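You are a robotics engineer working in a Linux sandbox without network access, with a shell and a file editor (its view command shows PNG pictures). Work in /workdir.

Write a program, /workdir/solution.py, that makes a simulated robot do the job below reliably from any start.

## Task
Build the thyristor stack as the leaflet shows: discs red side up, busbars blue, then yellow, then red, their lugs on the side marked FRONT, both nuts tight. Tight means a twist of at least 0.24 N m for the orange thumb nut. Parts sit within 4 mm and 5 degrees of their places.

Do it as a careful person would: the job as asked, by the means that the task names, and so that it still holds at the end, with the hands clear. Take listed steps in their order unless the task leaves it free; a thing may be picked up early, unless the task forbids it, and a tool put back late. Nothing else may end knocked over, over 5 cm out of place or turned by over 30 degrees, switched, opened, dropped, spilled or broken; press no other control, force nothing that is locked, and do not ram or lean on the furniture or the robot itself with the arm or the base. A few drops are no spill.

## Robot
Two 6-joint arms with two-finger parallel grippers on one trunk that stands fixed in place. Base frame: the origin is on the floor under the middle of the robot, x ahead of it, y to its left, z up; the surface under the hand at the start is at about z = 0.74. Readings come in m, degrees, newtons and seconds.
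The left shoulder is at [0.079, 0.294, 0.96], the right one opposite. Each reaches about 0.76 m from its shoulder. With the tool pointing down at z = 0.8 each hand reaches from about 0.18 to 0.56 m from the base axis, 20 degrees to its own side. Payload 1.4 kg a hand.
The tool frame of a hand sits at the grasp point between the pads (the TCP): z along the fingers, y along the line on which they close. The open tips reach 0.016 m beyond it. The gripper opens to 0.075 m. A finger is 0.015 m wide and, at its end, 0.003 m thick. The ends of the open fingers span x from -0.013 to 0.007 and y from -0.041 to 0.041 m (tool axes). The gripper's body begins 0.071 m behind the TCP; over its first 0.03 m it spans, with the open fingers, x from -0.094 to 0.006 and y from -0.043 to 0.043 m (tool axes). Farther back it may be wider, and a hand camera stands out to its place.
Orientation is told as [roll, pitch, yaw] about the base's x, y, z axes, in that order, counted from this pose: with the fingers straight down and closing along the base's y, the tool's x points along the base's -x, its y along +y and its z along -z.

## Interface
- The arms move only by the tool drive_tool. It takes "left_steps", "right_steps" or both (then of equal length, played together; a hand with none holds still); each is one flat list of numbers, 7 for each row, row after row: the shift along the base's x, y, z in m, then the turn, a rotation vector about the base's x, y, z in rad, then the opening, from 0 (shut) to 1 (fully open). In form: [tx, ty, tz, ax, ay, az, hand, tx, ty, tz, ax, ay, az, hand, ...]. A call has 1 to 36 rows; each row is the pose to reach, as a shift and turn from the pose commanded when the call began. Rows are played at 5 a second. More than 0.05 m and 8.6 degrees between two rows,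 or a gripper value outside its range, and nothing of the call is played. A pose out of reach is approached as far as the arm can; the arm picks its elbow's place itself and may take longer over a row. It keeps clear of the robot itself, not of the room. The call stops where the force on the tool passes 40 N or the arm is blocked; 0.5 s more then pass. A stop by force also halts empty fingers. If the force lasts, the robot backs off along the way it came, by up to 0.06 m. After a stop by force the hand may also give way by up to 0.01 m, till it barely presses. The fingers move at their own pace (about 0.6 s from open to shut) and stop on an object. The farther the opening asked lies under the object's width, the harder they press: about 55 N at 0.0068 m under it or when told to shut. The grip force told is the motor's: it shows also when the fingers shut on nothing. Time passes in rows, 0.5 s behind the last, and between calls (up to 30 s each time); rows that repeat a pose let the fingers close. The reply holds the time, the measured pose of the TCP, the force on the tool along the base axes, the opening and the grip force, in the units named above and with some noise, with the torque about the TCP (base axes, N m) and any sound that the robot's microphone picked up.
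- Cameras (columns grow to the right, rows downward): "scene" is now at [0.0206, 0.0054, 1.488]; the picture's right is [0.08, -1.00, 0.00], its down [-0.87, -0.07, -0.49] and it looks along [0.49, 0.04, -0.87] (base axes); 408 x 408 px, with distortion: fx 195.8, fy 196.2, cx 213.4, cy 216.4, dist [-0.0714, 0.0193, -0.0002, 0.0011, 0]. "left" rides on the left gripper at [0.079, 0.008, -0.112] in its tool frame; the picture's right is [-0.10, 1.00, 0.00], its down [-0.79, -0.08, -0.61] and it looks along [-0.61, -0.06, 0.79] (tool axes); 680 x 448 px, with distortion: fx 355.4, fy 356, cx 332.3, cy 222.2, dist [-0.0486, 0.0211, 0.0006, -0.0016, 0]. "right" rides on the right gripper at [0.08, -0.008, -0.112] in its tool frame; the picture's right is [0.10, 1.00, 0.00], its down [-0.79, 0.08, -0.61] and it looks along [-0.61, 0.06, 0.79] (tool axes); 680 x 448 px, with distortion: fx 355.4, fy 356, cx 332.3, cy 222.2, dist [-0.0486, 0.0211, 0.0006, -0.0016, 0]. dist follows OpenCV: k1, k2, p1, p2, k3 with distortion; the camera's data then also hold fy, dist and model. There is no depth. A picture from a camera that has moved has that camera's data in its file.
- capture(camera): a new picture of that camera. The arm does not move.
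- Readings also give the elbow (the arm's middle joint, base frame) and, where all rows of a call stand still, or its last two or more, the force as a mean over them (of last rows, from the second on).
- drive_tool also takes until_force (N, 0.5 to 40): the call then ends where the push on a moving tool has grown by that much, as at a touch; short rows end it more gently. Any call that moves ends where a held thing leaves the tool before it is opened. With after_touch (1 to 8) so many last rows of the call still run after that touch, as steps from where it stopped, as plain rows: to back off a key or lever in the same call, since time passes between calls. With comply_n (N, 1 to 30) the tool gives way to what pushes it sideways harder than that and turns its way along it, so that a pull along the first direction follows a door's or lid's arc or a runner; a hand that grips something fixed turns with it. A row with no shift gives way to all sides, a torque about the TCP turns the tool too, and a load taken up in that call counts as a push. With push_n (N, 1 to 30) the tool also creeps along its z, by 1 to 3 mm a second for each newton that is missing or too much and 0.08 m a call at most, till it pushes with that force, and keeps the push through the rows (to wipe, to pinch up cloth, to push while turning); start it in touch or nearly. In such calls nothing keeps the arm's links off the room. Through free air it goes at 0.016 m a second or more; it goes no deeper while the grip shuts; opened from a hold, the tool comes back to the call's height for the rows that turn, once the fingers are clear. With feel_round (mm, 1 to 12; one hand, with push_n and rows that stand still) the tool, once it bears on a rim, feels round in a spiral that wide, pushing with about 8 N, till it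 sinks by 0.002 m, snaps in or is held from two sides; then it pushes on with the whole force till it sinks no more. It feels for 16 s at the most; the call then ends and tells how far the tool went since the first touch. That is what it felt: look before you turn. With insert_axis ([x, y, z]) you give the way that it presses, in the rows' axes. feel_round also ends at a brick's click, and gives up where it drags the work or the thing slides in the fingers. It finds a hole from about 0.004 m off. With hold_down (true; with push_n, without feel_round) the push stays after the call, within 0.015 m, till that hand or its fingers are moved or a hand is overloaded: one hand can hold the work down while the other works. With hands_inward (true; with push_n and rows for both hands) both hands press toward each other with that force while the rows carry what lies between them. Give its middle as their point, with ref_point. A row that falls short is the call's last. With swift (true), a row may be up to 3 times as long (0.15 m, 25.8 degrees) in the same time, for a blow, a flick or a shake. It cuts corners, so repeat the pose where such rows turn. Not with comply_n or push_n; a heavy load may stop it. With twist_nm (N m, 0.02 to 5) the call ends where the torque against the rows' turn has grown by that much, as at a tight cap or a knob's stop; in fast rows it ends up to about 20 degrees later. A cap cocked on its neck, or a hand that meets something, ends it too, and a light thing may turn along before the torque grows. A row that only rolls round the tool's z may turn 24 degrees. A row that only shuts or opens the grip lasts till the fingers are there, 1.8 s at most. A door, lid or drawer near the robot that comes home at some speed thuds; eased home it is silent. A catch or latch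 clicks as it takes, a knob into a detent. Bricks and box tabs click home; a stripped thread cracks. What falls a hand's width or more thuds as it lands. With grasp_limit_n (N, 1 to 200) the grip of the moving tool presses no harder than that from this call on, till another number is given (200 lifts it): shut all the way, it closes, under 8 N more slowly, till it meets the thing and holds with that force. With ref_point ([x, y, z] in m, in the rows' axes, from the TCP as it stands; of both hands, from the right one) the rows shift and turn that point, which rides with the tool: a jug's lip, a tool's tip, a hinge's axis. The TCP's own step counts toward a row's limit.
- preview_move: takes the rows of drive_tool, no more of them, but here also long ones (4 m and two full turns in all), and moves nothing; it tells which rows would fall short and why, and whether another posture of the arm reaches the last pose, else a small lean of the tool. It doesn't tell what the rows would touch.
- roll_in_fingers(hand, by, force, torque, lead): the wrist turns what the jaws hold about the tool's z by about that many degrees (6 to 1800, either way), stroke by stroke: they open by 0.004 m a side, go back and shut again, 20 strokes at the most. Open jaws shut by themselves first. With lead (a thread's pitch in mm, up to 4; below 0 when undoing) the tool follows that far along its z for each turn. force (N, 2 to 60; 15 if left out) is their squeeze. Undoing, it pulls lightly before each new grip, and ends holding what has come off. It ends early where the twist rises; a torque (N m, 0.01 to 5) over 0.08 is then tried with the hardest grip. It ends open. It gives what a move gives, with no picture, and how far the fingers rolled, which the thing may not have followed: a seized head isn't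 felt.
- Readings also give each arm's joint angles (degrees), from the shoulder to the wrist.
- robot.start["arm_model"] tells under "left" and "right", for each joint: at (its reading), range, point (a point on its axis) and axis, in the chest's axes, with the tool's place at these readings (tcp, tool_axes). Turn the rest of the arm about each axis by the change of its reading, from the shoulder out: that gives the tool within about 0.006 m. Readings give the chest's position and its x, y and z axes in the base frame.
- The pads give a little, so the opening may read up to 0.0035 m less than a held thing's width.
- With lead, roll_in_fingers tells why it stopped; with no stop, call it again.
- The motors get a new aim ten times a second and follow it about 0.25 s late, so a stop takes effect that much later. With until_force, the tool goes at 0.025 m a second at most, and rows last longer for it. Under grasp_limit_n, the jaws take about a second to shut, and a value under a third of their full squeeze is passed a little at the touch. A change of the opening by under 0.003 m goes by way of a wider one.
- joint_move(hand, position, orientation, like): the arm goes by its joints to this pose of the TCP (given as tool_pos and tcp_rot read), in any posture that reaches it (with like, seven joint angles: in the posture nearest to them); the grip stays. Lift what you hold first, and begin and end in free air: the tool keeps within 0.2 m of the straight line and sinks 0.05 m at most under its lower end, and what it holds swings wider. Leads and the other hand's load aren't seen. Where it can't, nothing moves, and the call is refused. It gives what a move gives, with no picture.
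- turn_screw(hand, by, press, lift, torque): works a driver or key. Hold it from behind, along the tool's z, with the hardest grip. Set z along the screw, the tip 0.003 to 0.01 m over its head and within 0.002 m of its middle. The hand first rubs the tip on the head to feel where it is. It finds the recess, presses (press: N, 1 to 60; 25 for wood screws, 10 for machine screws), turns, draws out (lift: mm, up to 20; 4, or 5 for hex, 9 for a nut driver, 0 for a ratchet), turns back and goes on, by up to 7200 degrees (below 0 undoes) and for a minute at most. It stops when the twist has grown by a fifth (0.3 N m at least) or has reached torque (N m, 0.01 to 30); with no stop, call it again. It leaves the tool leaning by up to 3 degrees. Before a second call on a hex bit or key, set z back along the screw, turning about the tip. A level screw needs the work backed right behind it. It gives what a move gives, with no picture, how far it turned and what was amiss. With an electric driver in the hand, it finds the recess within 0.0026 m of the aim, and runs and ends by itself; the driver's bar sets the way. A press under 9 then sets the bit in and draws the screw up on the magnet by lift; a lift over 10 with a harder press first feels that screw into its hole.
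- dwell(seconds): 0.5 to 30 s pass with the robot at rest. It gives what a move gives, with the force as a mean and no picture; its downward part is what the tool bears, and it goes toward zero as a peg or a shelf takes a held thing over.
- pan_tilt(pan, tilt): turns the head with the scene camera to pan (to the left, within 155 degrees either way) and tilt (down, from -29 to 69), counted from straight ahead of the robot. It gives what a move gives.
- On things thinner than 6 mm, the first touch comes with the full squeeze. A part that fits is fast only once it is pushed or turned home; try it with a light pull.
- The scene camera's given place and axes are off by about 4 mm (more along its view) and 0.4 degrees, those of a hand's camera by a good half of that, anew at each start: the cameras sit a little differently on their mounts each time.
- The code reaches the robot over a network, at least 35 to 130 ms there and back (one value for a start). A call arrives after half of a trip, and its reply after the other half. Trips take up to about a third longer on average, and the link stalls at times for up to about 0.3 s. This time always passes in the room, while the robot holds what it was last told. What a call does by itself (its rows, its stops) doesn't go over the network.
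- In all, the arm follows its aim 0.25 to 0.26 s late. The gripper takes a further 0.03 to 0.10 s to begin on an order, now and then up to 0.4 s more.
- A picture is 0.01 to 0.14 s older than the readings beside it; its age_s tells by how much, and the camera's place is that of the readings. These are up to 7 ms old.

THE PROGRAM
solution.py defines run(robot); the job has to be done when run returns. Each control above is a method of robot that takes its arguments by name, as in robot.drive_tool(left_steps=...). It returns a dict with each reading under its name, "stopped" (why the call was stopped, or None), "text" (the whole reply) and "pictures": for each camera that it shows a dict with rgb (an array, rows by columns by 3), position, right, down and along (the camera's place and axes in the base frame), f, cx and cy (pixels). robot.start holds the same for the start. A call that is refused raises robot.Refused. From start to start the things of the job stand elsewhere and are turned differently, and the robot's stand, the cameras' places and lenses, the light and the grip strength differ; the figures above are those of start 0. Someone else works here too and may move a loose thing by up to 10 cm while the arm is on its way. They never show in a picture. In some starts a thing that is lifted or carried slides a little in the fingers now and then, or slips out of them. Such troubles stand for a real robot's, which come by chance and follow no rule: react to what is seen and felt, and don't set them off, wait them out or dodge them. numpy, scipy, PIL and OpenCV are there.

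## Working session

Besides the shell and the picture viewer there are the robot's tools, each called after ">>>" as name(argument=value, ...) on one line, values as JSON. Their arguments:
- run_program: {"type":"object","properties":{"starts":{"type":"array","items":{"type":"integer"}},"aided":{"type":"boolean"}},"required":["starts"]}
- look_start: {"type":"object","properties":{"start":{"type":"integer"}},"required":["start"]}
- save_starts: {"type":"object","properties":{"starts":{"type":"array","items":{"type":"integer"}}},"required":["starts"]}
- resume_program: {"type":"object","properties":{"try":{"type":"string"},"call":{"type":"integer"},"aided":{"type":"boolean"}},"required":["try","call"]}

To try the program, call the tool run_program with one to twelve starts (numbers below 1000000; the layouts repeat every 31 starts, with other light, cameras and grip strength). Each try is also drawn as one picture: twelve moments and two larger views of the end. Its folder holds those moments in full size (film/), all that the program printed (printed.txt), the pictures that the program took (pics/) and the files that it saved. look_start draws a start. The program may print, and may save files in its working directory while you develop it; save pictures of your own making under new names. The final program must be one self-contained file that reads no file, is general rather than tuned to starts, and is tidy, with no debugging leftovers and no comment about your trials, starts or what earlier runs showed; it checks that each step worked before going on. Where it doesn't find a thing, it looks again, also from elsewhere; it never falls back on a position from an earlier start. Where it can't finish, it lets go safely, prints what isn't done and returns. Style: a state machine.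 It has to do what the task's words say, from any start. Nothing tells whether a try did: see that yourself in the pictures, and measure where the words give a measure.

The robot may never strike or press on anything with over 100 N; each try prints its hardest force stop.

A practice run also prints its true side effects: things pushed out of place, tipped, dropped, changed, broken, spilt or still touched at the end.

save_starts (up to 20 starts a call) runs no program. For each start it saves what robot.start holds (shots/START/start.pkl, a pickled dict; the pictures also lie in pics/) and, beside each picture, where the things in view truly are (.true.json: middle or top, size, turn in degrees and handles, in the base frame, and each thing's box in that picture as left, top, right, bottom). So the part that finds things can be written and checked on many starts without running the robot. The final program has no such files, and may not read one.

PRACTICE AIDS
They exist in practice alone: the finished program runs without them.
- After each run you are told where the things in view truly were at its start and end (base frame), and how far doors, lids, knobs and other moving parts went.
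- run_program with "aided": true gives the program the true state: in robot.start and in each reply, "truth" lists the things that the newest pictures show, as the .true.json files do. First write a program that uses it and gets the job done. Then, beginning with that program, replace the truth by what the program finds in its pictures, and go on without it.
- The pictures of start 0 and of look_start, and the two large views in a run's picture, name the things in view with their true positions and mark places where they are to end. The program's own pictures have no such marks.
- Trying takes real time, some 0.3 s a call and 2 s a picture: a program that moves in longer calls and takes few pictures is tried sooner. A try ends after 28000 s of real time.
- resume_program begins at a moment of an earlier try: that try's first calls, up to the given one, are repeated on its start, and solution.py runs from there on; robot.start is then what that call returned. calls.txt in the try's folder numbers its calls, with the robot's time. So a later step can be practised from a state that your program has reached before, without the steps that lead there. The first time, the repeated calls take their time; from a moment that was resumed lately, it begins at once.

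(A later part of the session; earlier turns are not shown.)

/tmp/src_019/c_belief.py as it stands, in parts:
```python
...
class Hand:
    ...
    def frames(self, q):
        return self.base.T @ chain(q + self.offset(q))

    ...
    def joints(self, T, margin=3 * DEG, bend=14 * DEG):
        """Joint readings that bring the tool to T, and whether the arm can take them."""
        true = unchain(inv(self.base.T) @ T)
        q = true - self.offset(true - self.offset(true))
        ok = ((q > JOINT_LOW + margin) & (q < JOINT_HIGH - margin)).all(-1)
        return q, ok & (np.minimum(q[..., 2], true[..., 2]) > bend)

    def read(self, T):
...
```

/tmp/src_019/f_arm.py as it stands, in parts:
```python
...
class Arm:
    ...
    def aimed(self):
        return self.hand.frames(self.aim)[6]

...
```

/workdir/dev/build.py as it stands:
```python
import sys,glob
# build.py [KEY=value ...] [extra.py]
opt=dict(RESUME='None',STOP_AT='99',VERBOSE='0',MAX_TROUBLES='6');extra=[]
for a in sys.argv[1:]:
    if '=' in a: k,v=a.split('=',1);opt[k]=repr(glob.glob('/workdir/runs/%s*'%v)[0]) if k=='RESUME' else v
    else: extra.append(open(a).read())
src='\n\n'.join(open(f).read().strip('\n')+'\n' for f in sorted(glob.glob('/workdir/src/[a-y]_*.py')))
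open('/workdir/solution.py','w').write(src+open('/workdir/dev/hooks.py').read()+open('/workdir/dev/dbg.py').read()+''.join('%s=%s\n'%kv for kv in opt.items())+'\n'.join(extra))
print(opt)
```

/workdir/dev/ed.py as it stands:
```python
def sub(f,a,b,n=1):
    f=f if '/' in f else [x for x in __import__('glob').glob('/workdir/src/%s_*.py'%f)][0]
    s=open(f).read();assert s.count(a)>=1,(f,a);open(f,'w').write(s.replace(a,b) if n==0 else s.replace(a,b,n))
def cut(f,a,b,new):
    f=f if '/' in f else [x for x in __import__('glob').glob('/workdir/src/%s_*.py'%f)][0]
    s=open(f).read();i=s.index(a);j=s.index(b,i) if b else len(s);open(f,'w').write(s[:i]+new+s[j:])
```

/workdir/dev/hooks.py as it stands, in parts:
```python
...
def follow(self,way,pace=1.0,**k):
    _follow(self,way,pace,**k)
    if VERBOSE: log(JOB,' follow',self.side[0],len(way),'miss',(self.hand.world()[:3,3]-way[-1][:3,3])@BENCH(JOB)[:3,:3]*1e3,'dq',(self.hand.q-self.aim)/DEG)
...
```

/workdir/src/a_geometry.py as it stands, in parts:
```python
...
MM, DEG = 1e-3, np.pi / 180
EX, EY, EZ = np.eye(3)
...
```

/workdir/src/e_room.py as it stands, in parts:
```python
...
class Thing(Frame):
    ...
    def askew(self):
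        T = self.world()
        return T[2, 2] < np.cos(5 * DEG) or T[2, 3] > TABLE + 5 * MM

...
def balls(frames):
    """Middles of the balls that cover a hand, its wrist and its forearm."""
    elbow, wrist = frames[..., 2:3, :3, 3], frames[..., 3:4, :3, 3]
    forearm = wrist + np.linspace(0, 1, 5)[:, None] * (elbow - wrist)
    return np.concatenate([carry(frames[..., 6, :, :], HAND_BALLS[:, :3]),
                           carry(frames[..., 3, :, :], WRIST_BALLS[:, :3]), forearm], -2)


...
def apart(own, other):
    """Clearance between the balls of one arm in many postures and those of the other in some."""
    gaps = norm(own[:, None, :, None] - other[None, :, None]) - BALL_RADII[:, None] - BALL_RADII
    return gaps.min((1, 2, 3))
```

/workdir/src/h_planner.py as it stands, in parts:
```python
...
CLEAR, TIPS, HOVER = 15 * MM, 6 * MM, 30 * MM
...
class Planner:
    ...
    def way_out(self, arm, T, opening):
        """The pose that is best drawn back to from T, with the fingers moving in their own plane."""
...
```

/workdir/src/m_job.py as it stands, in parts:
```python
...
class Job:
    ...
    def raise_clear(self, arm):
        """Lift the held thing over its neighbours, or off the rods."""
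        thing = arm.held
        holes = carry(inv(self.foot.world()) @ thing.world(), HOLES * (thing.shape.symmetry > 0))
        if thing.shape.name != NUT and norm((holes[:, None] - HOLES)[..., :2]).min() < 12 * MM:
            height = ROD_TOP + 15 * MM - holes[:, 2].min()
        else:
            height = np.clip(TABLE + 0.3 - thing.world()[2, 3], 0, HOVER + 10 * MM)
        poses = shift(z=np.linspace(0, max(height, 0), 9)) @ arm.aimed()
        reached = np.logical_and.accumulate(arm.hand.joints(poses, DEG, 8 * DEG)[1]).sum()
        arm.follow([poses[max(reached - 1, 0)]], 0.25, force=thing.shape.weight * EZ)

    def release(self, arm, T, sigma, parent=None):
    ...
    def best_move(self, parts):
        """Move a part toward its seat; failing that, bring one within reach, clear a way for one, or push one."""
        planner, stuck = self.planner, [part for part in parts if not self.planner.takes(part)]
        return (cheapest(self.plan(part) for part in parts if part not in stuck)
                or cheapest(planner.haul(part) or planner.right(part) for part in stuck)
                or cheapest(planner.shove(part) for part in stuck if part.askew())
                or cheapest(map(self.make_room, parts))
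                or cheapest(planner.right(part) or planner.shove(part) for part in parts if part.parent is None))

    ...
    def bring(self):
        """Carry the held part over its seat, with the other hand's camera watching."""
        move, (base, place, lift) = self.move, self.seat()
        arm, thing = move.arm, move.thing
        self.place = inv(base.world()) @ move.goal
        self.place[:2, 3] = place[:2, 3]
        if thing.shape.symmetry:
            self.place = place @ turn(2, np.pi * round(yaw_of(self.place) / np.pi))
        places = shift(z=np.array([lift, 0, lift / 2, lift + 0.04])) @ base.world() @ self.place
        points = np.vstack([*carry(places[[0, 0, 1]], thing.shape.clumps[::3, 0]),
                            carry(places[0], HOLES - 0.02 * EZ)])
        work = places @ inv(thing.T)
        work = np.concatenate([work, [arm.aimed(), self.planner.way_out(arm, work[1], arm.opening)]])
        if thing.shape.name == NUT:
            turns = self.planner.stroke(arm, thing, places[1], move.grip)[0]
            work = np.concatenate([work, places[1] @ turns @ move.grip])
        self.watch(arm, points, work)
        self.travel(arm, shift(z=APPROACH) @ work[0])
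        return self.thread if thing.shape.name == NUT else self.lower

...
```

View /workdir/m.png

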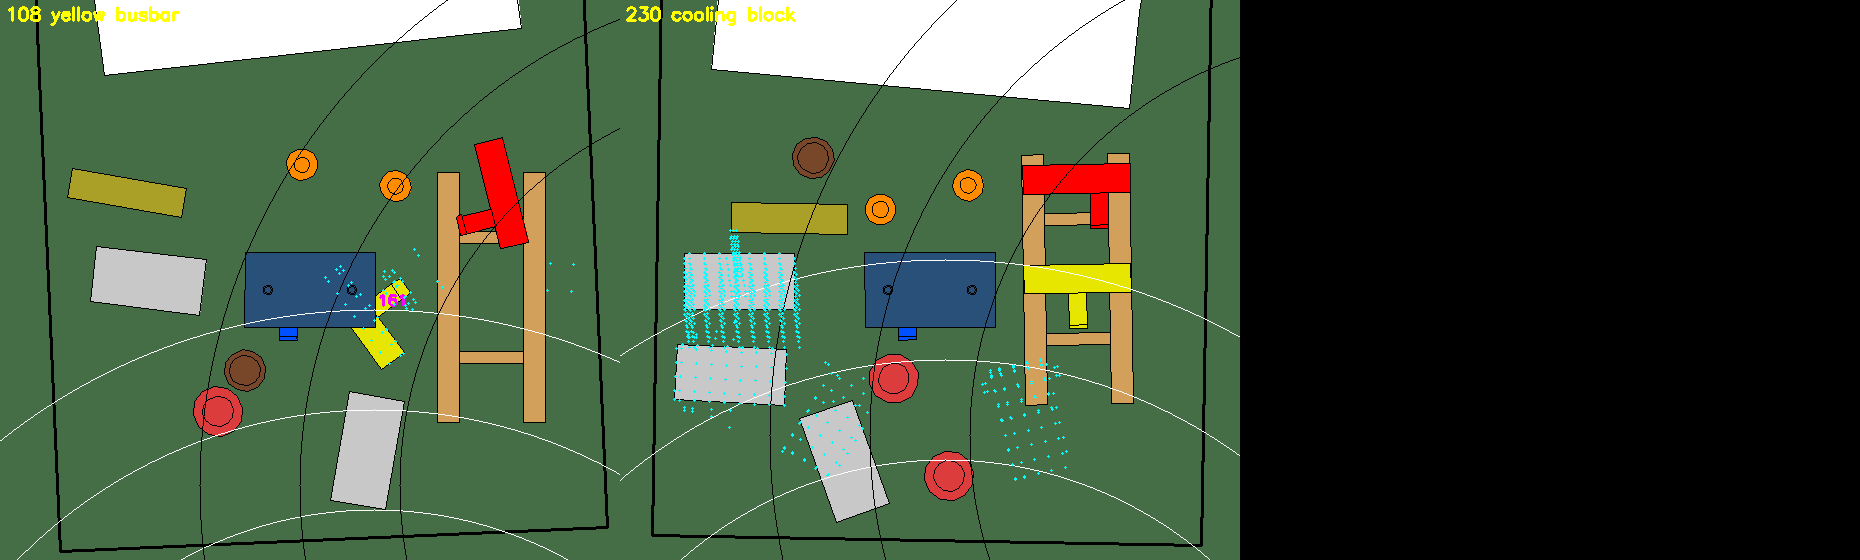

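```bash
cd /workdir; python3 - <<'EOF'
exec(open('/workdir/dev/ed.py').read())
sub('m','''for part in stuck if part.askew())
''','''for part in stuck if part.askew() and self.detours % 4 < 2)
''')
sub('m','''        work = np.concatenate([work, [arm.aimed(), self.planner.way_out(arm, work[1], arm.opening)]])
''','''        way = arm.hand.frames(np.linspace(arm.aim, arm.hand.joints(work[3])[0], 4, endpoint=False))[:, 6]
        work = np.concatenate([work, way, [self.planner.way_out(arm, work[1], arm.opening)]])
''')
sub('m','''        reached = np.logical_and.accumulate(arm.hand.joints(poses, DEG, 8 * DEG)[1]).sum()
        arm.follow([poses[max(reached - 1, 0)]], 0.25, force=thing.shape.weight * EZ)
''','''        q, ok = arm.hand.joints(poses, DEG, 8 * DEG)
        reached = np.logical_and.accumulate(ok & (apart(balls(arm.hand.frames(q)), arm.partner.balls()) > CLEAR)).sum()
        arm.follow([poses[max(reached - 1, 0)]], 0.25, force=thing.shape.weight * EZ)
''')
EOF
python3 dev/build.py; cd /tmp/mk; rm -f ck_*; export OMP_NUM_THREADS=1 OPENBLAS_NUM_THREADS=1;  (timeout 300 python3 /workdir/dev/mockdrop.py 1 8 16 18 20 > a.txt 2>&1 & timeout 300 python3 /workdir/dev/mockdrop.py 2 30 22 24 26 > b.txt 2>&1; wait); cat a.txt b.txt | grep -v 'The stack is' | cut -c1-300;  (timeout 270 python3 /workdir/dev/mock.py $(seq 0 15) > a.txt 2>&1 & timeout 270 python3 /workdir/dev/mock.py $(seq 16 30) > b.txt 2>&1; wait); cat a.txt b.txt | grep -v 'The stack is' | paste -s | sed 's/start/\nstart/g' | cut -c1-250
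```

```text
{'RESUME': 'None', 'STOP_AT': '99', 'VERBOSE': '0', 'MAX_TROUBLES': '6'}
start 8 calls 108 stack 4 drops 7 search 52 haul 16 shove 16 set_aside 11 63s {'no way was found to bring the yellow busbar to the stack'} thumb nut roll 0 lean 0 gap 20 at [ 77. 137.]
start 30 calls 626 stack 13 drops 10 search 30 haul 1 shove 0 set_aside 11 56s  
start 22 calls 767 stack 13 drops 12 search 56 haul 3 shove 1 set_aside 21 81s {'the yellow busbar is not found', 'no way was found to bring the clamp bar to the stack'} 
start 24 calls 707 stack 13 drops 8 search 39 haul 9 shove 6 set_aside 15 84s  
start 26 calls 628 stack 13 drops 12 search 40 haul 4 shove 2 set_aside 9 64s  

start 0	  calls 611 rows 3163 stack 13 search 7 haul 2 set_aside 4 29s	
start 1	  calls 666 rows 3425 stack 13 search 8 haul 1 set_aside 8 51s	
start 2	  calls 609 rows 3160 stack 13 search 6 haul 2 set_aside 4 30s	
start 3	  calls 638 rows 3302 stack 13 search 5 haul 2 set_aside 6 37s	
start 4	  calls 638 rows 3315 stack 13 search 5 haul 2 set_aside 6 28s	
start 5	  calls 584 rows 3110 stack 13 search 6 haul 2 set_aside 2 23s	
start 6	  calls 582 rows 3079 stack 13 search 5 haul 1 set_aside 3 30s	
start 7	  calls 563 rows 3007 stack 13 search 5 haul 1 set_aside 2 25s	
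start 8	
start 16	  calls 607 rows 3160 stack 13 search 5 haul 2 set_aside 4 28s	
start 17	  calls 627 rows 3357 stack 13 search 5 haul 2 set_aside 5 36s	
start 18	  calls 620 rows 3277 stack 13 search 8 haul 1 set_aside 5 40s	
start 19	  calls 591 rows 3059 stack 13 search 9 haul 1 set_aside 3 26s	
start 20	  calls 549 rows 2890 stack 13 search 5 haul 1 set_aside 1 23s	
start 21	  calls 633 rows 3326 stack 13 search 9 haul 2 set_aside 5 39s	
start 22	  calls 654 rows 3414 stack 13 search 5 haul 2 set_aside 7 37s	
start 23	  calls 581 rows 3072 stack 13 search 5 haul 2 set_aside 2 25s	
start 24
```

```bash
cd /tmp/mk; export OMP_NUM_THREADS=1 OPENBLAS_NUM_THREADS=1; (timeout 150 python3 /workdir/dev/mockdrop.py 1 16 > a.txt 2>&1 & timeout 150 python3 /workdir/dev/mockdrop.py 1 8 > b.txt 2>&1; wait); wc -l a.txt; tail -25 a.txt | cut -c1-200; echo; grep -v SEARCH b.txt | tail -42 | cut -c1-200
```

```text
67 a.txt
  FETCH 62s cooling block right cost 11.8 lean 52 at [48.  0. 10.] w56 from [-100. -161.]/-32 to STACK tilt 0 z 36
  FETCH 65s disc left cost 5.6 lean 69 at [0. 0. 8.] w50 from [  33. -197.]/1 to STACK tilt 0 z 58
  FETCH 66s yellow busbar left cost 1.6 lean 44 at [ -0. -48.   9.] w18 from [170. -57.]/-6 to STACK tilt 0 z 79
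  HAUL 94s cooling block SHOVE way [ 10. -77.   0.] tilt 0 left cost 10.6 from [-163.    8.]/7 to [-139.  -33.]/-48 joints [-19.57  75.14  31.17   8.71  -2.31  -4.82]
  SEARCH 94s 
  SEARCH 94s 
  HAUL 100s cooling block left cost 13.0 from [-151.  -77.]/33 to [-104. -155.]/-55 joints [-21.14  48.41  84.91 -17.07   1.29  -0.97]
  FETCH 101s cooling block left cost 12.8 lean 10 at [-0.  0.  8.] w56 from [-104. -155.]/-55 to [ -89. -165.]/-45
  DROP cooling block roll 90 lean 0 gap 4 at [ -47. -148.]
  TROUBLE slipped
  SEARCH 101s 
  SEARCH 101s 
  FETCH 103s cooling block left cost 11.3 lean 169 at [32. 13. 11.] w22 from [ -47. -148.]/-96 to [-140. -175.]/-126 RIGHT tilt 90 -> 58 fall 43
  FETCH 104s cooling block left cost 16.3 lean 10 at [ 0. -0.  8.] w56 from [-145. -167.]/-109 to [ -65. -163.]/-49
  FETCH 105s cooling block right cost 5.3 lean 52 at [34. -0. 10.] w56 from [ -65. -163.]/-49 to STACK tilt 0 z 82
  FETCH 108s disc right cost 6.3 lean 40 at [0. 0. 8.] w50 from [  44. -111.]/-22 to [190. 173.]/-54
  FETCH 109s disc right cost 3.3 lean 66 at [0. 0. 8.] w50 from [190. 173.]/-54 to STACK tilt 0 z 104
  FETCH 110s red busbar right cost 2.6 lean 40 at [ 22. -48.  13.] w4 from [180.  42.]/-6 to STACK tilt 0 z 123
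  DROP red busbar roll 0 lean 0 gap 2 at [126. 116.]
  TROUBLE slipped
  SEARCH 110s 
  SEARCH 111s 
  FETCH 111s red busbar right cost 3.8 lean 44 at [ 22. -48.  13.] w4 from [126. 116.]/16 to STACK tilt 0 z 123
  FETCH 129s insulator left cost 2.1 lean 44 at [-0. -0.  8.] w42 from [-16. -98.]/14 to [  54. -139.]/14
  HAUL 147s clamp bar right cost 35.7 from [-175.  107.]/15 to [-155.  110.]/12 joints [ 22.17  85.17  19.01   5.3   16.13 -40.47]

  FETCH 13s cooling block right cost 8.4 lean 52 at [-48.   0.  10.] w56 from [-162.  -87.]/175 to STACK tilt 0 z 36
  DROP cooling block roll 0 lean 0 gap 7 at [-148.  -61.]
  TROUBLE slipped
  FETCH 17s disc left cost 1.5 lean 10 at [0. 0. 6.] w50 from [-102. -167.]/4 to [ -33. -210.]/12
  DROP disc roll 0 lean 1 gap 2 at [-136. -187.]
  TROUBLE slipped
  FETCH 20s disc left cost 3.2 lean 56 at [0. 0. 8.] w50 from [-136. -187.]/126 to [ -30. -163.]/63
  FETCH 22s cooling block right cost 8.1 lean 40 at [42. -0. 10.] w56 from [-148.  -61.]/-13 to [ 48. -95.]/-12
  HAUL 24s cooling block SHOVE way [66. 86.  0.] tilt 180 left cost 11.3 from [-194. -204.]/85 to [-146. -113.]/59 joints [-11.1   36.43 105.3  -16.26   6.78  35.19]
  FETCH 26s cooling block left cost 24.3 lean 126 at [ 0. -0. 11.] w56 from [-123. -112.]/66 to [ -77. -161.]/168 RIGHT tilt 180 -> 60 fall 33
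  FETCH 27s cooling block right cost 13.3 lean 52 at [-48.   0.  10.] w56 from [ -86. -162.]/175 to STACK tilt 0 z 36
  FETCH 29s disc left cost 5.3 lean 69 at [0. 0. 8.] w50 from [ -30. -163.]/63 to STACK tilt 0 z 58
  FETCH 29s yellow busbar left cost 1.8 lean 48 at [  0. -48.   9.] w18 from [182.  -7.]/-0 to STACK tilt 0 z 79
  DROP yellow busbar roll -161 lean 0 gap 2 at [103. -15.]
  TROUBLE slipped
  HAUL 30s yellow busbar SHOVE way [ 6. 48.  0.] tilt 161 right cost 13.9 from [103. -15.]/-88 to [102.  32.]/-79 joints [ 16.26  27.55 119.49 -14.85  -0.63  54.97]
  HAUL 31s yellow busbar SHOVE way [-48.  -6.   0.] tilt 161 right cost 10.0 from [110.  40.]/-81 to [89. 29.]/-119 joints [  6.21  27.11 111.99   3.34  16.4  -72.41]
  FETCH 34s red busbar right cost 3.5 lean 0 at [ 22. -48.  10.] w4 from [192.  96.]/-76 to [161. 182.]/11
  DROP red busbar roll -161 lean 0 gap 9 at [152. 189.]
  TROUBLE slipped
  FETCH 36s thumb nut right cost 2.7 lean 20 at [-0.  0. 10.] w31 from [ 86. 104.]/-50 to [ 71. 137.]/-0
  DROP thumb nut roll 0 lean 0 gap 20 at [ 77. 137.]
  TROUBLE slipped
  FETCH 38s cooling block right cost 3.7 lean 40 at [ 0.  0. 10.] w56 from [ 48. -95.]/-12 to [ -39. -159.]/-4
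  FETCH 41s thumb nut right cost 3.2 lean 20 at [-0.  0. 10.] w31 from [ 77. 137.]/-63 to [223. 164.]/-104
  HAUL 43s yellow busbar SHOVE way [-26.  63.   0.] tilt 161 right cost 11.0 from [54. 33.]/-109 to [54. 71.]/-159 joints [ 13.44  37.05 127.1  -50.54   3.92  58.37]
  HAUL 43s yellow busbar SHOVE way [38.  5.  0.] tilt 161 right cost 11.3 from [ 25. 103.]/-129 to [ 46. 117.]/-103 joints [ 10.55  56.13  61.6   17.65  18.29 -23.52]
  HAUL 44s red busbar SHOVE way [38. 29.  0.] tilt 161 right cost 12.7 from [152. 189.]/-151 to [192. 213.]/-160 joints [  6.83  65.2   38.66  60.59   0.83 -68.54]
  FETCH 46s thumb nut right cost 2.2 lean 35 at [ 0. -0. 10.] w31 from [ -8. 125.]/-29 to [ -5. 165.]/-38
  HAUL 47s yellow busbar SHOVE way [-30.  23.   0.] tilt 161 right cost 9.1 from [ 71. 109.]/-122 to [ 56. 116.]/-153 joints [  9.87  35.46 120.83 -43.9    5.15 -29.01]
  HAUL 48s yellow busbar SHOVE way [-15. -35.   0.] tilt 161 right cost 10.7 from [ 34. 137.]/-105 to [ 22. 102.]/-108 joints [  5.49  60.33  49.79  31.26   4.67 -14.22]
  FETCH 49s thumb nut right cost 2.6 lean 40 at [ 0.  0. 11.] w31 from [ -5. 165.]/-38 to [ 99. 202.]/-48
  HAUL 53s yellow busbar SHOVE way [-38.  29.   0.] tilt 161 right cost 9.7 from [17. 95.]/-109 to [  1. 106.]/-149 joints [10.8  46.27 74.83 23.83 -1.92 36.03]
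  HAUL 54s yellow busbar SHOVE way [58.  8.  0.] tilt 161 right cost 10.6 from [-28. 129.]/-128 to [  0. 145.]/-85 joints [14.72 62.21 54.62  6.55  1.7  -0.87]
  HAUL 54s yellow busbar SHOVE way [-35. -15.   0.] tilt 161 right cost 9.3 from [ 38. 138.]/-131 to [  9. 117.]/-142 joints [  5.21  51.79  68.53  17.56   7.01 -17.47]
  HAUL 57s yellow busbar SHOVE way [48. -6.  0.] tilt 161 right cost 10.2 from [ -5. 120.]/-88 to [ 19. 105.]/-53 joints [15.69 65.85 43.78 22.92 -9.63 -1.41]
  HAUL 60s yellow busbar SHOVE way [-48.   6.   0.] tilt 161 right cost 8.9 from [ 51. 113.]/-106 to [ 24. 105.]/-142 joints [ 9.77 47.49 71.42 27.85 -6.23 -8.86]
  HAUL 61s yellow busbar SHOVE way [38. -5.  0.] tilt 161 right cost 10.1 from [ -5. 120.]/-89 to [ 13. 110.]/-60 joints [14.09 57.33 67.2  -4.11 -6.46  7.61]
  TROUBLE no way was found to bring the yellow busbar to the stack
  TROUBLE no way was found to bring the yellow busbar to the stack
  TROUBLE no way was found to bring the yellow busbar to the stack
start 8 calls 108 stack 4 drops 7 search 52 haul 16 shove 16 set_aside 0 63s {'no way was found to bring the yellow busbar to the stack'} thumb nut roll 0 lean 0 gap 20 at [ 77. 137.]
```

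```bash
cd /workdir; python3 dev/build.py MAX_TROUBLES=14; rm -rf /tmp/src_020; cp -r src /tmp/src_020
```

```text
{'RESUME': 'None', 'STOP_AT': '99', 'VERBOSE': '0', 'MAX_TROUBLES': '14'}
```

>>> run_program(starts=[6,20,9,18], aided=true)

```text
start 6: the program ran to its end; ended at 775 s after 485 calls; force stops 0; side effects: none; picture: runs/020_start6/film.png
truly, at the start (base frame, m): brown insulator middle [0.59, 0.053, 0.749], turned -34.0 degrees; blue-tipped busbar middle [0.251, -0.183, 0.762], turned -135.0 degrees; cooling block middle [0.475, 0.086, 0.752], turned -137.0 degrees; disc thyristor middle [0.376, -0.137, 0.75], turned 122.0 degrees; yellow-tipped busbar middle [0.322, -0.254, 0.762], turned -135.0 degrees; cooling block middle [0.508, -0.008, 0.752], turned -133.0 degrees; disc thyristor middle [0.326, -0.047, 0.75], turned -145.0 degrees; red-tipped busbar middle [0.424, -0.348, 0.763], turned -76.0 degrees; cooling block middle [0.582, -0.057, 0.752], turned -135.0 degrees; brown insulator middle [0.25, -0.081, 0.749], turned 58.0 degrees; clamp bar middle [0.678, -0.092, 0.745], turned -127.0 degrees; orange thumb nut middle [0.604, -0.188, 0.75], turned -126.0 degrees; orange thumb nut middle [0.509, -0.243, 0.75], turned -125.0 degrees; busbar rest middle [0.334, -0.267, 0.745], turned -135.0 degrees; stack foot middle [0.474, -0.163, 0.834], turned -135.0 degrees; leaflet middle [0.705, -0.362, 0.873], turned -129.0 degrees
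truly, at the end (base frame, m): brown insulator middle [0.59, 0.053, 0.749], turned -34.0 degrees; blue-tipped busbar middle [0.462, -0.152, 0.786], turned -135.0 degrees; cooling block middle [0.475, 0.086, 0.752], turned -137.0 degrees; disc thyristor middle [0.376, -0.137, 0.75], turned 122.0 degrees; yellow-tipped busbar middle [0.418, -0.047, 0.752], turned 131.0 degrees; cooling block middle [0.476, -0.163, 0.789], turned -135.0 degrees; disc thyristor middle [0.474, -0.16, 0.811], turned -109.0 degrees; red-tipped busbar middle [0.424, -0.348, 0.763], turned -76.0 degrees; cooling block middle [0.582, -0.057, 0.752], turned -135.0 degrees; brown insulator middle [0.474, -0.163, 0.765], turned 105.0 degrees; clamp bar middle [0.678, -0.092, 0.745], turned -127.0 degrees; orange thumb nut middle [0.604, -0.188, 0.75], turned -126.0 degrees; orange thumb nut middle [0.509, -0.243, 0.75], turned -125.0 degrees; busbar rest middle [0.334, -0.267, 0.745], turned -135.0 degrees; stack foot middle [0.474, -0.163, 0.834], turned -135.0 degrees
#187 TROUBLE the yellow busbar does not go down
Trouble: the yellow busbar does not go down.
#205 TROUBLE the yellow busbar does not go down
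Trouble: the yellow busbar does not go down.
#225 TROUBLE the yellow busbar does not go down
Trouble: the yellow busbar does not go down.
#249 TROUBLE the stack is not seen under the part
Trouble: the stack is not seen under the part.
#267 TROUBLE the yellow busbar does not go down
Trouble: the yellow busbar does not go down.
#290 TROUBLE the yellow busbar does not go down
Trouble: the yellow busbar does not go down.
#323 TROUBLE the yellow busbar does not go down
Trouble: the yellow busbar does not go down.
#343 TROUBLE the yellow busbar does not go down
Trouble: the yellow busbar does not go down.
#363 TROUBLE the yellow busbar does not go down
Trouble: the yellow busbar does not go down.
#399 TROUBLE the yellow busbar does not go down
Trouble: the yellow busbar does not go down.
#422 TROUBLE the yellow busbar does not go down
Trouble: the yellow busbar does not go down.
#440 TROUBLE the yellow busbar does not go down
Trouble: the yellow busbar does not go down.
#474 TROUBLE the yellow busbar does not go down
Trouble: the yellow busbar does not go down.
#474 GIVE_UP 1702s 
Not done. Not on the stack: yellow busbar, cooling block, disc, red busbar, cooling block, insulator, clamp bar, thumb nut, thumb nut. Nuts not tight: 2.

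start 20: the program ran to its end; ended at 1342 s after 777 calls; force stops 0; side effects: none; picture: runs/020_start20/film.png
truly, at the start (base frame, m): brown insulator middle [0.464, -0.02, 0.749], turned -148.0 degrees; blue-tipped busbar middle [0.306, -0.168, 0.762], turned -134.0 degrees; cooling block middle [0.505, 0.122, 0.752], turned 32.0 degrees; disc thyristor middle [0.404, 0.026, 0.75], turned 73.0 degrees; yellow-tipped busbar middle [0.377, -0.238, 0.762], turned -134.0 degrees; cooling block middle [0.584, 0.068, 0.752], turned -148.0 degrees; disc thyristor middle [0.376, -0.084, 0.75], turned -161.0 degrees; red-tipped busbar middle [0.485, -0.285, 0.762], turned 129.0 degrees; cooling block middle [0.613, -0.038, 0.752], turned -134.0 degrees; brown insulator middle [0.292, -0.042, 0.749], turned -37.0 degrees; clamp bar middle [0.716, -0.091, 0.745], turned -139.0 degrees; orange thumb nut middle [0.647, -0.182, 0.75], turned -108.0 degrees; orange thumb nut middle [0.549, -0.234, 0.75], turned -171.0 degrees; busbar rest middle [0.39, -0.25, 0.745], turned -134.0 degrees; stack foot middle [0.509, -0.127, 0.834], turned -135.0 degrees; leaflet middle [0.74, -0.323, 0.873], turned -141.0 degrees
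truly, at the end (base frame, m): brown insulator middle [0.511, -0.128, 0.896], turned -133.0 degrees; blue-tipped busbar middle [0.497, -0.115, 0.785], turned -134.0 degrees; cooling block middle [0.51, -0.127, 0.833], turned 45.0 degrees; disc thyristor middle [0.509, -0.126, 0.807], turned 74.0 degrees; yellow-tipped busbar middle [0.497, -0.116, 0.829], turned -135.0 degrees; cooling block middle [0.51, -0.127, 0.788], turned -135.0 degrees; disc thyristor middle [0.511, -0.127, 0.852], turned 173.0 degrees; red-tipped busbar middle [0.496, -0.113, 0.874], turned -135.0 degrees; cooling block middle [0.51, -0.128, 0.877], turned 44.0 degrees; clamp bar middle [0.51, -0.127, 0.91], turned -135.0 degrees; orange thumb nut middle [0.539, -0.098, 0.925], turned -43.0 degrees; orange thumb nut middle [0.479, -0.157, 0.925], turned 127.0 degrees; busbar rest middle [0.39, -0.251, 0.745], turned -134.0 degrees; stack foot middle [0.509, -0.127, 0.834], turned -135.0 degrees
#50 TROUBLE the insulator does not go down
Trouble: the insulator does not go down.
#189 TROUBLE the yellow busbar slipped out
Trouble: the yellow busbar slipped out.
#435 TROUBLE the clamp bar does not go down
Trouble: the clamp bar does not go down.
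#775 FINISH 3122s 
The stack is built, and both nuts are tight.

start 9: the program ran to its end; ended at 1702 s after 1003 calls; force stops 0; side effects: none; picture: runs/020_start9/film.png
truly, at the start (base frame, m): brown insulator middle [0.468, 0.044, 0.749], turned -135.0 degrees; blue-tipped busbar middle [0.274, -0.031, 0.762], turned -140.0 degrees; cooling block middle [0.487, 0.177, 0.752], turned -132.0 degrees; disc thyristor middle [0.417, 0.085, 0.75], turned -133.0 degrees; yellow-tipped busbar middle [0.338, -0.108, 0.762], turned -140.0 degrees; cooling block middle [0.545, 0.112, 0.752], turned -138.0 degrees; disc thyristor middle [0.367, 0.033, 0.75], turned -148.0 degrees; red-tipped busbar middle [0.478, -0.216, 0.758], turned -14.0 degrees; cooling block middle [0.633, 0.06, 0.752], turned -130.0 degrees; brown insulator middle [0.422, -0.016, 0.749], turned -145.0 degrees; clamp bar middle [0.709, -0.026, 0.745], turned -124.0 degrees; orange thumb nut middle [0.64, -0.116, 0.75], turned -166.0 degrees; orange thumb nut middle [0.59, -0.152, 0.75], turned -6.0 degrees; busbar rest middle [0.349, -0.122, 0.745], turned -140.0 degrees; stack foot middle [0.509, -0.056, 0.834], turned -135.0 degrees; leaflet middle [0.707, -0.279, 0.873], turned -143.0 degrees
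truly, at the end (base frame, m): brown insulator middle [0.512, -0.057, 0.896], turned -109.0 degrees; blue-tipped busbar middle [0.498, -0.047, 0.785], turned -133.0 degrees; cooling block middle [0.51, -0.058, 0.788], turned -132.0 degrees; disc thyristor middle [0.511, -0.057, 0.852], turned -168.0 degrees; yellow-tipped busbar middle [0.498, -0.046, 0.829], turned -134.0 degrees; cooling block middle [0.511, -0.057, 0.833], turned -134.0 degrees; disc thyristor middle [0.509, -0.058, 0.807], turned -112.0 degrees; red-tipped busbar middle [0.498, -0.046, 0.874], turned -134.0 degrees; cooling block middle [0.512, -0.057, 0.878], turned -134.0 degrees; brown insulator middle [0.51, -0.057, 0.764], turned -146.0 degrees; clamp bar middle [0.511, -0.057, 0.91], turned -134.0 degrees; orange thumb nut middle [0.481, -0.088, 0.925], turned -127.0 degrees; orange thumb nut middle [0.539, -0.027, 0.925], turned 46.0 degrees; busbar rest middle [0.349, -0.122, 0.745], turned -140.0 degrees
#52 TROUBLE the insulator does not go down
Trouble: the insulator does not go down.
#201 TROUBLE the disc does not sit in its place
Trouble: the disc does not sit in its place.
#210 TROUBLE the insulator is not seen clearly
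Trouble: the insulator is not seen clearly.
#393 TROUBLE the disc does not go down
Trouble: the disc does not go down.
#408 TROUBLE the stack is not seen under the part
Trouble: the stack is not seen under the part.
#430 TROUBLE the disc does not go down
Trouble: the disc does not go down.
#455 TROUBLE the stack is not seen under the part
Trouble: the stack is not seen under the part.
#459 TROUBLE the right arm finds no free way
Trouble: the right arm finds no free way.
#463 TROUBLE the right arm finds no free way
Trouble: the right arm finds no free way.
#507 TROUBLE the disc does not sit in its place
Trouble: the disc does not sit in its place.
#1001 FINISH 3871s 
The stack is built, and both nuts are tight.

start 18: the program ran to its end; ended at 1619 s after 890 calls; force stops 0; side effects: none; picture: runs/020_start18/film.png
truly, at the start (base frame, m): brown insulator middle [0.44, 0.007, 0.749], turned -67.0 degrees; blue-tipped busbar middle [0.272, -0.096, 0.757], turned 62.0 degrees; cooling block middle [0.481, 0.163, 0.752], turned -141.0 degrees; disc thyristor middle [0.39, 0.069, 0.75], turned -164.0 degrees; yellow-tipped busbar middle [0.339, -0.175, 0.762], turned -132.0 degrees; cooling block middle [0.523, 0.073, 0.752], turned -134.0 degrees; disc thyristor middle [0.337, 0.01, 0.75], turned -130.0 degrees; red-tipped busbar middle [0.431, -0.257, 0.757], turned 170.0 degrees; cooling block middle [0.576, 0.0, 0.752], turned -133.0 degrees; brown insulator middle [0.382, -0.042, 0.749], turned -135.0 degrees; clamp bar middle [0.666, -0.014, 0.745], turned -121.0 degrees; orange thumb nut middle [0.589, -0.106, 0.75], turned 18.0 degrees; orange thumb nut middle [0.525, -0.221, 0.75], turned -141.0 degrees; busbar rest middle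 [0.352, -0.187, 0.745], turned -132.0 degrees; stack foot middle [0.474, -0.092, 0.834], turned -135.0 degrees
truly, at the end (base frame, m): brown insulator middle [0.474, -0.092, 0.764], turned -60.0 degrees; blue-tipped busbar middle [0.461, -0.081, 0.785], turned -134.0 degrees; cooling block middle [0.476, -0.092, 0.788], turned -135.0 degrees; disc thyristor middle [0.476, -0.093, 0.807], turned -139.0 degrees; yellow-tipped busbar middle [0.461, -0.082, 0.829], turned -135.0 degrees; cooling block middle [0.475, -0.092, 0.832], turned -134.0 degrees; disc thyristor middle [0.475, -0.092, 0.852], turned 178.0 degrees; red-tipped busbar middle [0.462, -0.079, 0.874], turned -135.0 degrees; cooling block middle [0.475, -0.092, 0.877], turned -134.0 degrees; brown insulator middle [0.475, -0.091, 0.896], turned -66.0 degrees; clamp bar middle [0.475, -0.092, 0.91], turned -135.0 degrees; orange thumb nut middle [0.444, -0.122, 0.924], turned -131.0 degrees; orange thumb nut middle [0.503, -0.062, 0.925], turned -73.0 degrees; busbar rest middle [0.352, -0.187, 0.745], turned -132.0 degrees; stack foot middle [0.474, -0.092, 0.834], turned -135.0 degrees
#40 TROUBLE the insulator does not go down
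Trouble: the insulator does not go down.
#58 TROUBLE the insulator does not go down
Trouble: the insulator does not go down.
#148 TROUBLE the cooling block is not seen
Trouble: the cooling block is not seen.
#306 TROUBLE the cooling block does not go down
Trouble: the cooling block does not go down.
#323 TROUBLE the cooling block does not go down
Trouble: the cooling block does not go down.
#343 TROUBLE the cooling block does not go down
Trouble: the cooling block does not go down.
#389 TROUBLE the stack is not seen under the part
Trouble: the stack is not seen under the part.
#888 FINISH 3680s 
The stack is built, and both nuts are tight.
```

```bash
cd /workdir/runs; awk -F'#' '{n=$2+0} n>=135 && n<=210' 020_start6/log.txt | cut -c1-260
```

```text
#138  look l seen 10 innov 1.3  | disc 0.64/36/1 true-est [-4.87 -6.36 -0.11] tilt 1 inhand [ 0.13 -0.17 -1.93 -0.08  0.94 -0.1 ]
#138 BRING 379s 
#141 LOWER 391s 
#142  look r seen 9 innov 0.8  | disc 0.83/47/10 true-est [-7.53 -6.02  0.33] tilt 1 inhand [-2.03 -0.65 -1.84  0.03 -0.11 -0.14]
#143  look l seen 7 innov 0.6 insu!0.57/23/4 | disc 0.65/37/2 true-est [-7.71 -7.61  0.13] tilt 1 inhand [-1.41 -0.43 -2.16 -0.09 -0.03 -0.08]
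#146  look r seen 9 innov 0.1  | disc 0.83/47/1 true-est [-7.62 -5.76 -0.43] tilt 1 inhand [-1.93 -0.57 -2.08 -0.09 -0.18 -0.1 ]
#147  look l seen 9 innov 0.3  | disc 0.80/41/4 true-est [ -7.93 -12.73   8.33] tilt 1 inhand [  5.66   0.59 -11.08   0.4   -4.73  -0.12]
#153  wiggle 2.5 [-0.68 -0.28  0.66 -0.01  0.21  0.19] -> [ 0.22 -0.38  2.22  0.14  0.03  0.27]
#156 CHECK 420s 
#157  look l seen 8 innov 1.4 insu!0.34/35/1 | disc 0.71/56/2 true-est [ -8.47 -18.41   3.27] tilt 0
#158  look r seen 8 innov 0.4 disc!0.26/61/1 | disc 0.26/61/1 true-est [ -8.23 -18.65   3.26] tilt 0
#158 CHOOSE 424s 
#158 FETCH 424s yellow busbar right cost 1.5 lean 0 at [ -0. -48.   6.] w18 from [174. -25.]/-1 to STACK tilt 0 z 79
#162  look r seen 3 innov 1.4  | yell 0.81/53/18 true-est [-8.6  -3.03 -1.63] tilt 0
#164  look r seen 3 innov 0.4  | yell 0.91/56/5 true-est [-8.36 -3.   -1.64] tilt 0
#169  look r seen 3 innov 1.1  | yell 0.92/49/3 true-est [-8.02 -2.91 -1.33] tilt 1 inhand [-0.84  0.59  0.9   1.07 -0.28  1.25]
#169 BRING 445s 
#171 LOWER 457s 
#172  look l seen 11 innov 0.6 disc!0.18/62/3 | yell 0.73/22/0 true-est [-6.97 -5.77 -0.59] tilt 1 inhand [-0.8   0.61  1.16  1.44 -0.2   1.22]
#173  look r seen 6 innov 0.5  | yell 0.80/50/1 true-est [-7.22 -5.88 -0.71] tilt 1 inhand [-0.91  0.56  1.21  1.6  -0.36  1.42]
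#175  look l seen 11 innov 0.1 disc!0.16/62/3 | yell 0.59/22/1 true-est [-7.75 -7.37 -0.64] tilt 0 inhand [-0.96  0.52  0.81  1.25 -0.46  1.46]
#176  look r seen 6 innov 0.7  | yell 0.84/50/0 true-est [-7.95 -6.52 -0.85] tilt 0 inhand [-0.95  0.52  1.18  1.46 -0.45  1.47]
#184  wiggle 2.0 [-1.34 -0.18  5.85  0.32  0.18  0.22] -> [-1.72  1.17  6.51  0.54  0.26 -0.18]
#185  wiggle 4.0 [-1.72  1.17  6.51  0.54  0.26 -0.18] -> [-1.88  0.22  6.38  0.54  0.46  0.11]
#186  look l seen 9 innov 0.1  | yell 0.80/20/0 true-est [-7.21 -7.2  -0.83] tilt 1 inhand [-0.93  0.65  1.4   1.45 -0.43  1.43]
#187  look r seen 6 innov 0.5 foot!0.65/57/0 | yell 0.84/44/4 true-est [-7.59 -6.66 -0.47] tilt 1 inhand [-0.54  0.61  1.24  2.16 -0.49  1.02]
#187 TROUBLE the yellow busbar does not go down
#187 RECOVER 503s 
#189  look r seen 6 innov 0.3  | yell 0.82/50/0 true-est [-7.59 -5.95 -1.16] tilt 1 inhand [-0.48  0.6   1.35  2.38 -0.41  0.91]
#189 BRING 509s 
#190 LOWER 511s 
#191  look l seen 11 innov 0.1 disc!0.26/62/3 | yell 0.86/22/0 true-est [-7.53 -6.27 -0.48] tilt 1 inhand [-0.47  0.57  1.11  2.13 -0.35  0.89]
#192  look r seen 6 innov 0.5  | yell 0.84/50/0 true-est [-7.63 -5.66 -0.83] tilt 1 inhand [-0.42  0.57  1.3   2.27 -0.24  0.8 ]
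#194  look l seen 11 innov 0.1 disc!0.31/62/3 | yell 0.91/22/0 true-est [-7.9  -6.87 -0.13] tilt 0 inhand [-0.39  0.5   1.23  2.1  -0.27  0.81]
#195  look r seen 6 innov 0.3  | yell 0.86/50/0 true-est [-8.16 -6.3  -0.42] tilt 0 inhand [-0.38  0.58  1.34  2.33 -0.15  0.77]
#202  wiggle 2.0 [ 0.19  0.92  5.18  0.01  0.32 -0.38] -> [-1.22  0.88  5.94  0.12  0.41 -0.38]
#203  wiggle 4.0 [-1.22  0.88  5.94  0.12  0.41 -0.38] -> [-1.85  0.67  5.87  0.23  0.7  -0.39]
#204  look l seen 9 innov 0.1  | yell 0.85/20/1 true-est [-7.02 -6.43 -0.42] tilt 1 inhand [-0.36  0.72  1.46  2.14 -0.1   0.73]
#205  look r seen 7 innov 0.4  | yell 0.82/45/3 true-est [-7.16 -6.22 -0.05] tilt 1 inhand [-0.17  0.6   1.39  3.04 -0.25  0.5 ]
#205 TROUBLE the yellow busbar does not go down
#205 RECOVER 554s 
#207  look r seen 7 innov 0.9  | yell 0.86/49/0 true-est [-6.81 -7.25 -0.55] tilt 0 inhand [-0.09  0.65  1.57  3.48 -0.26  0.43]
#208 BRING 566s 
#210 LOWER 571s 
```

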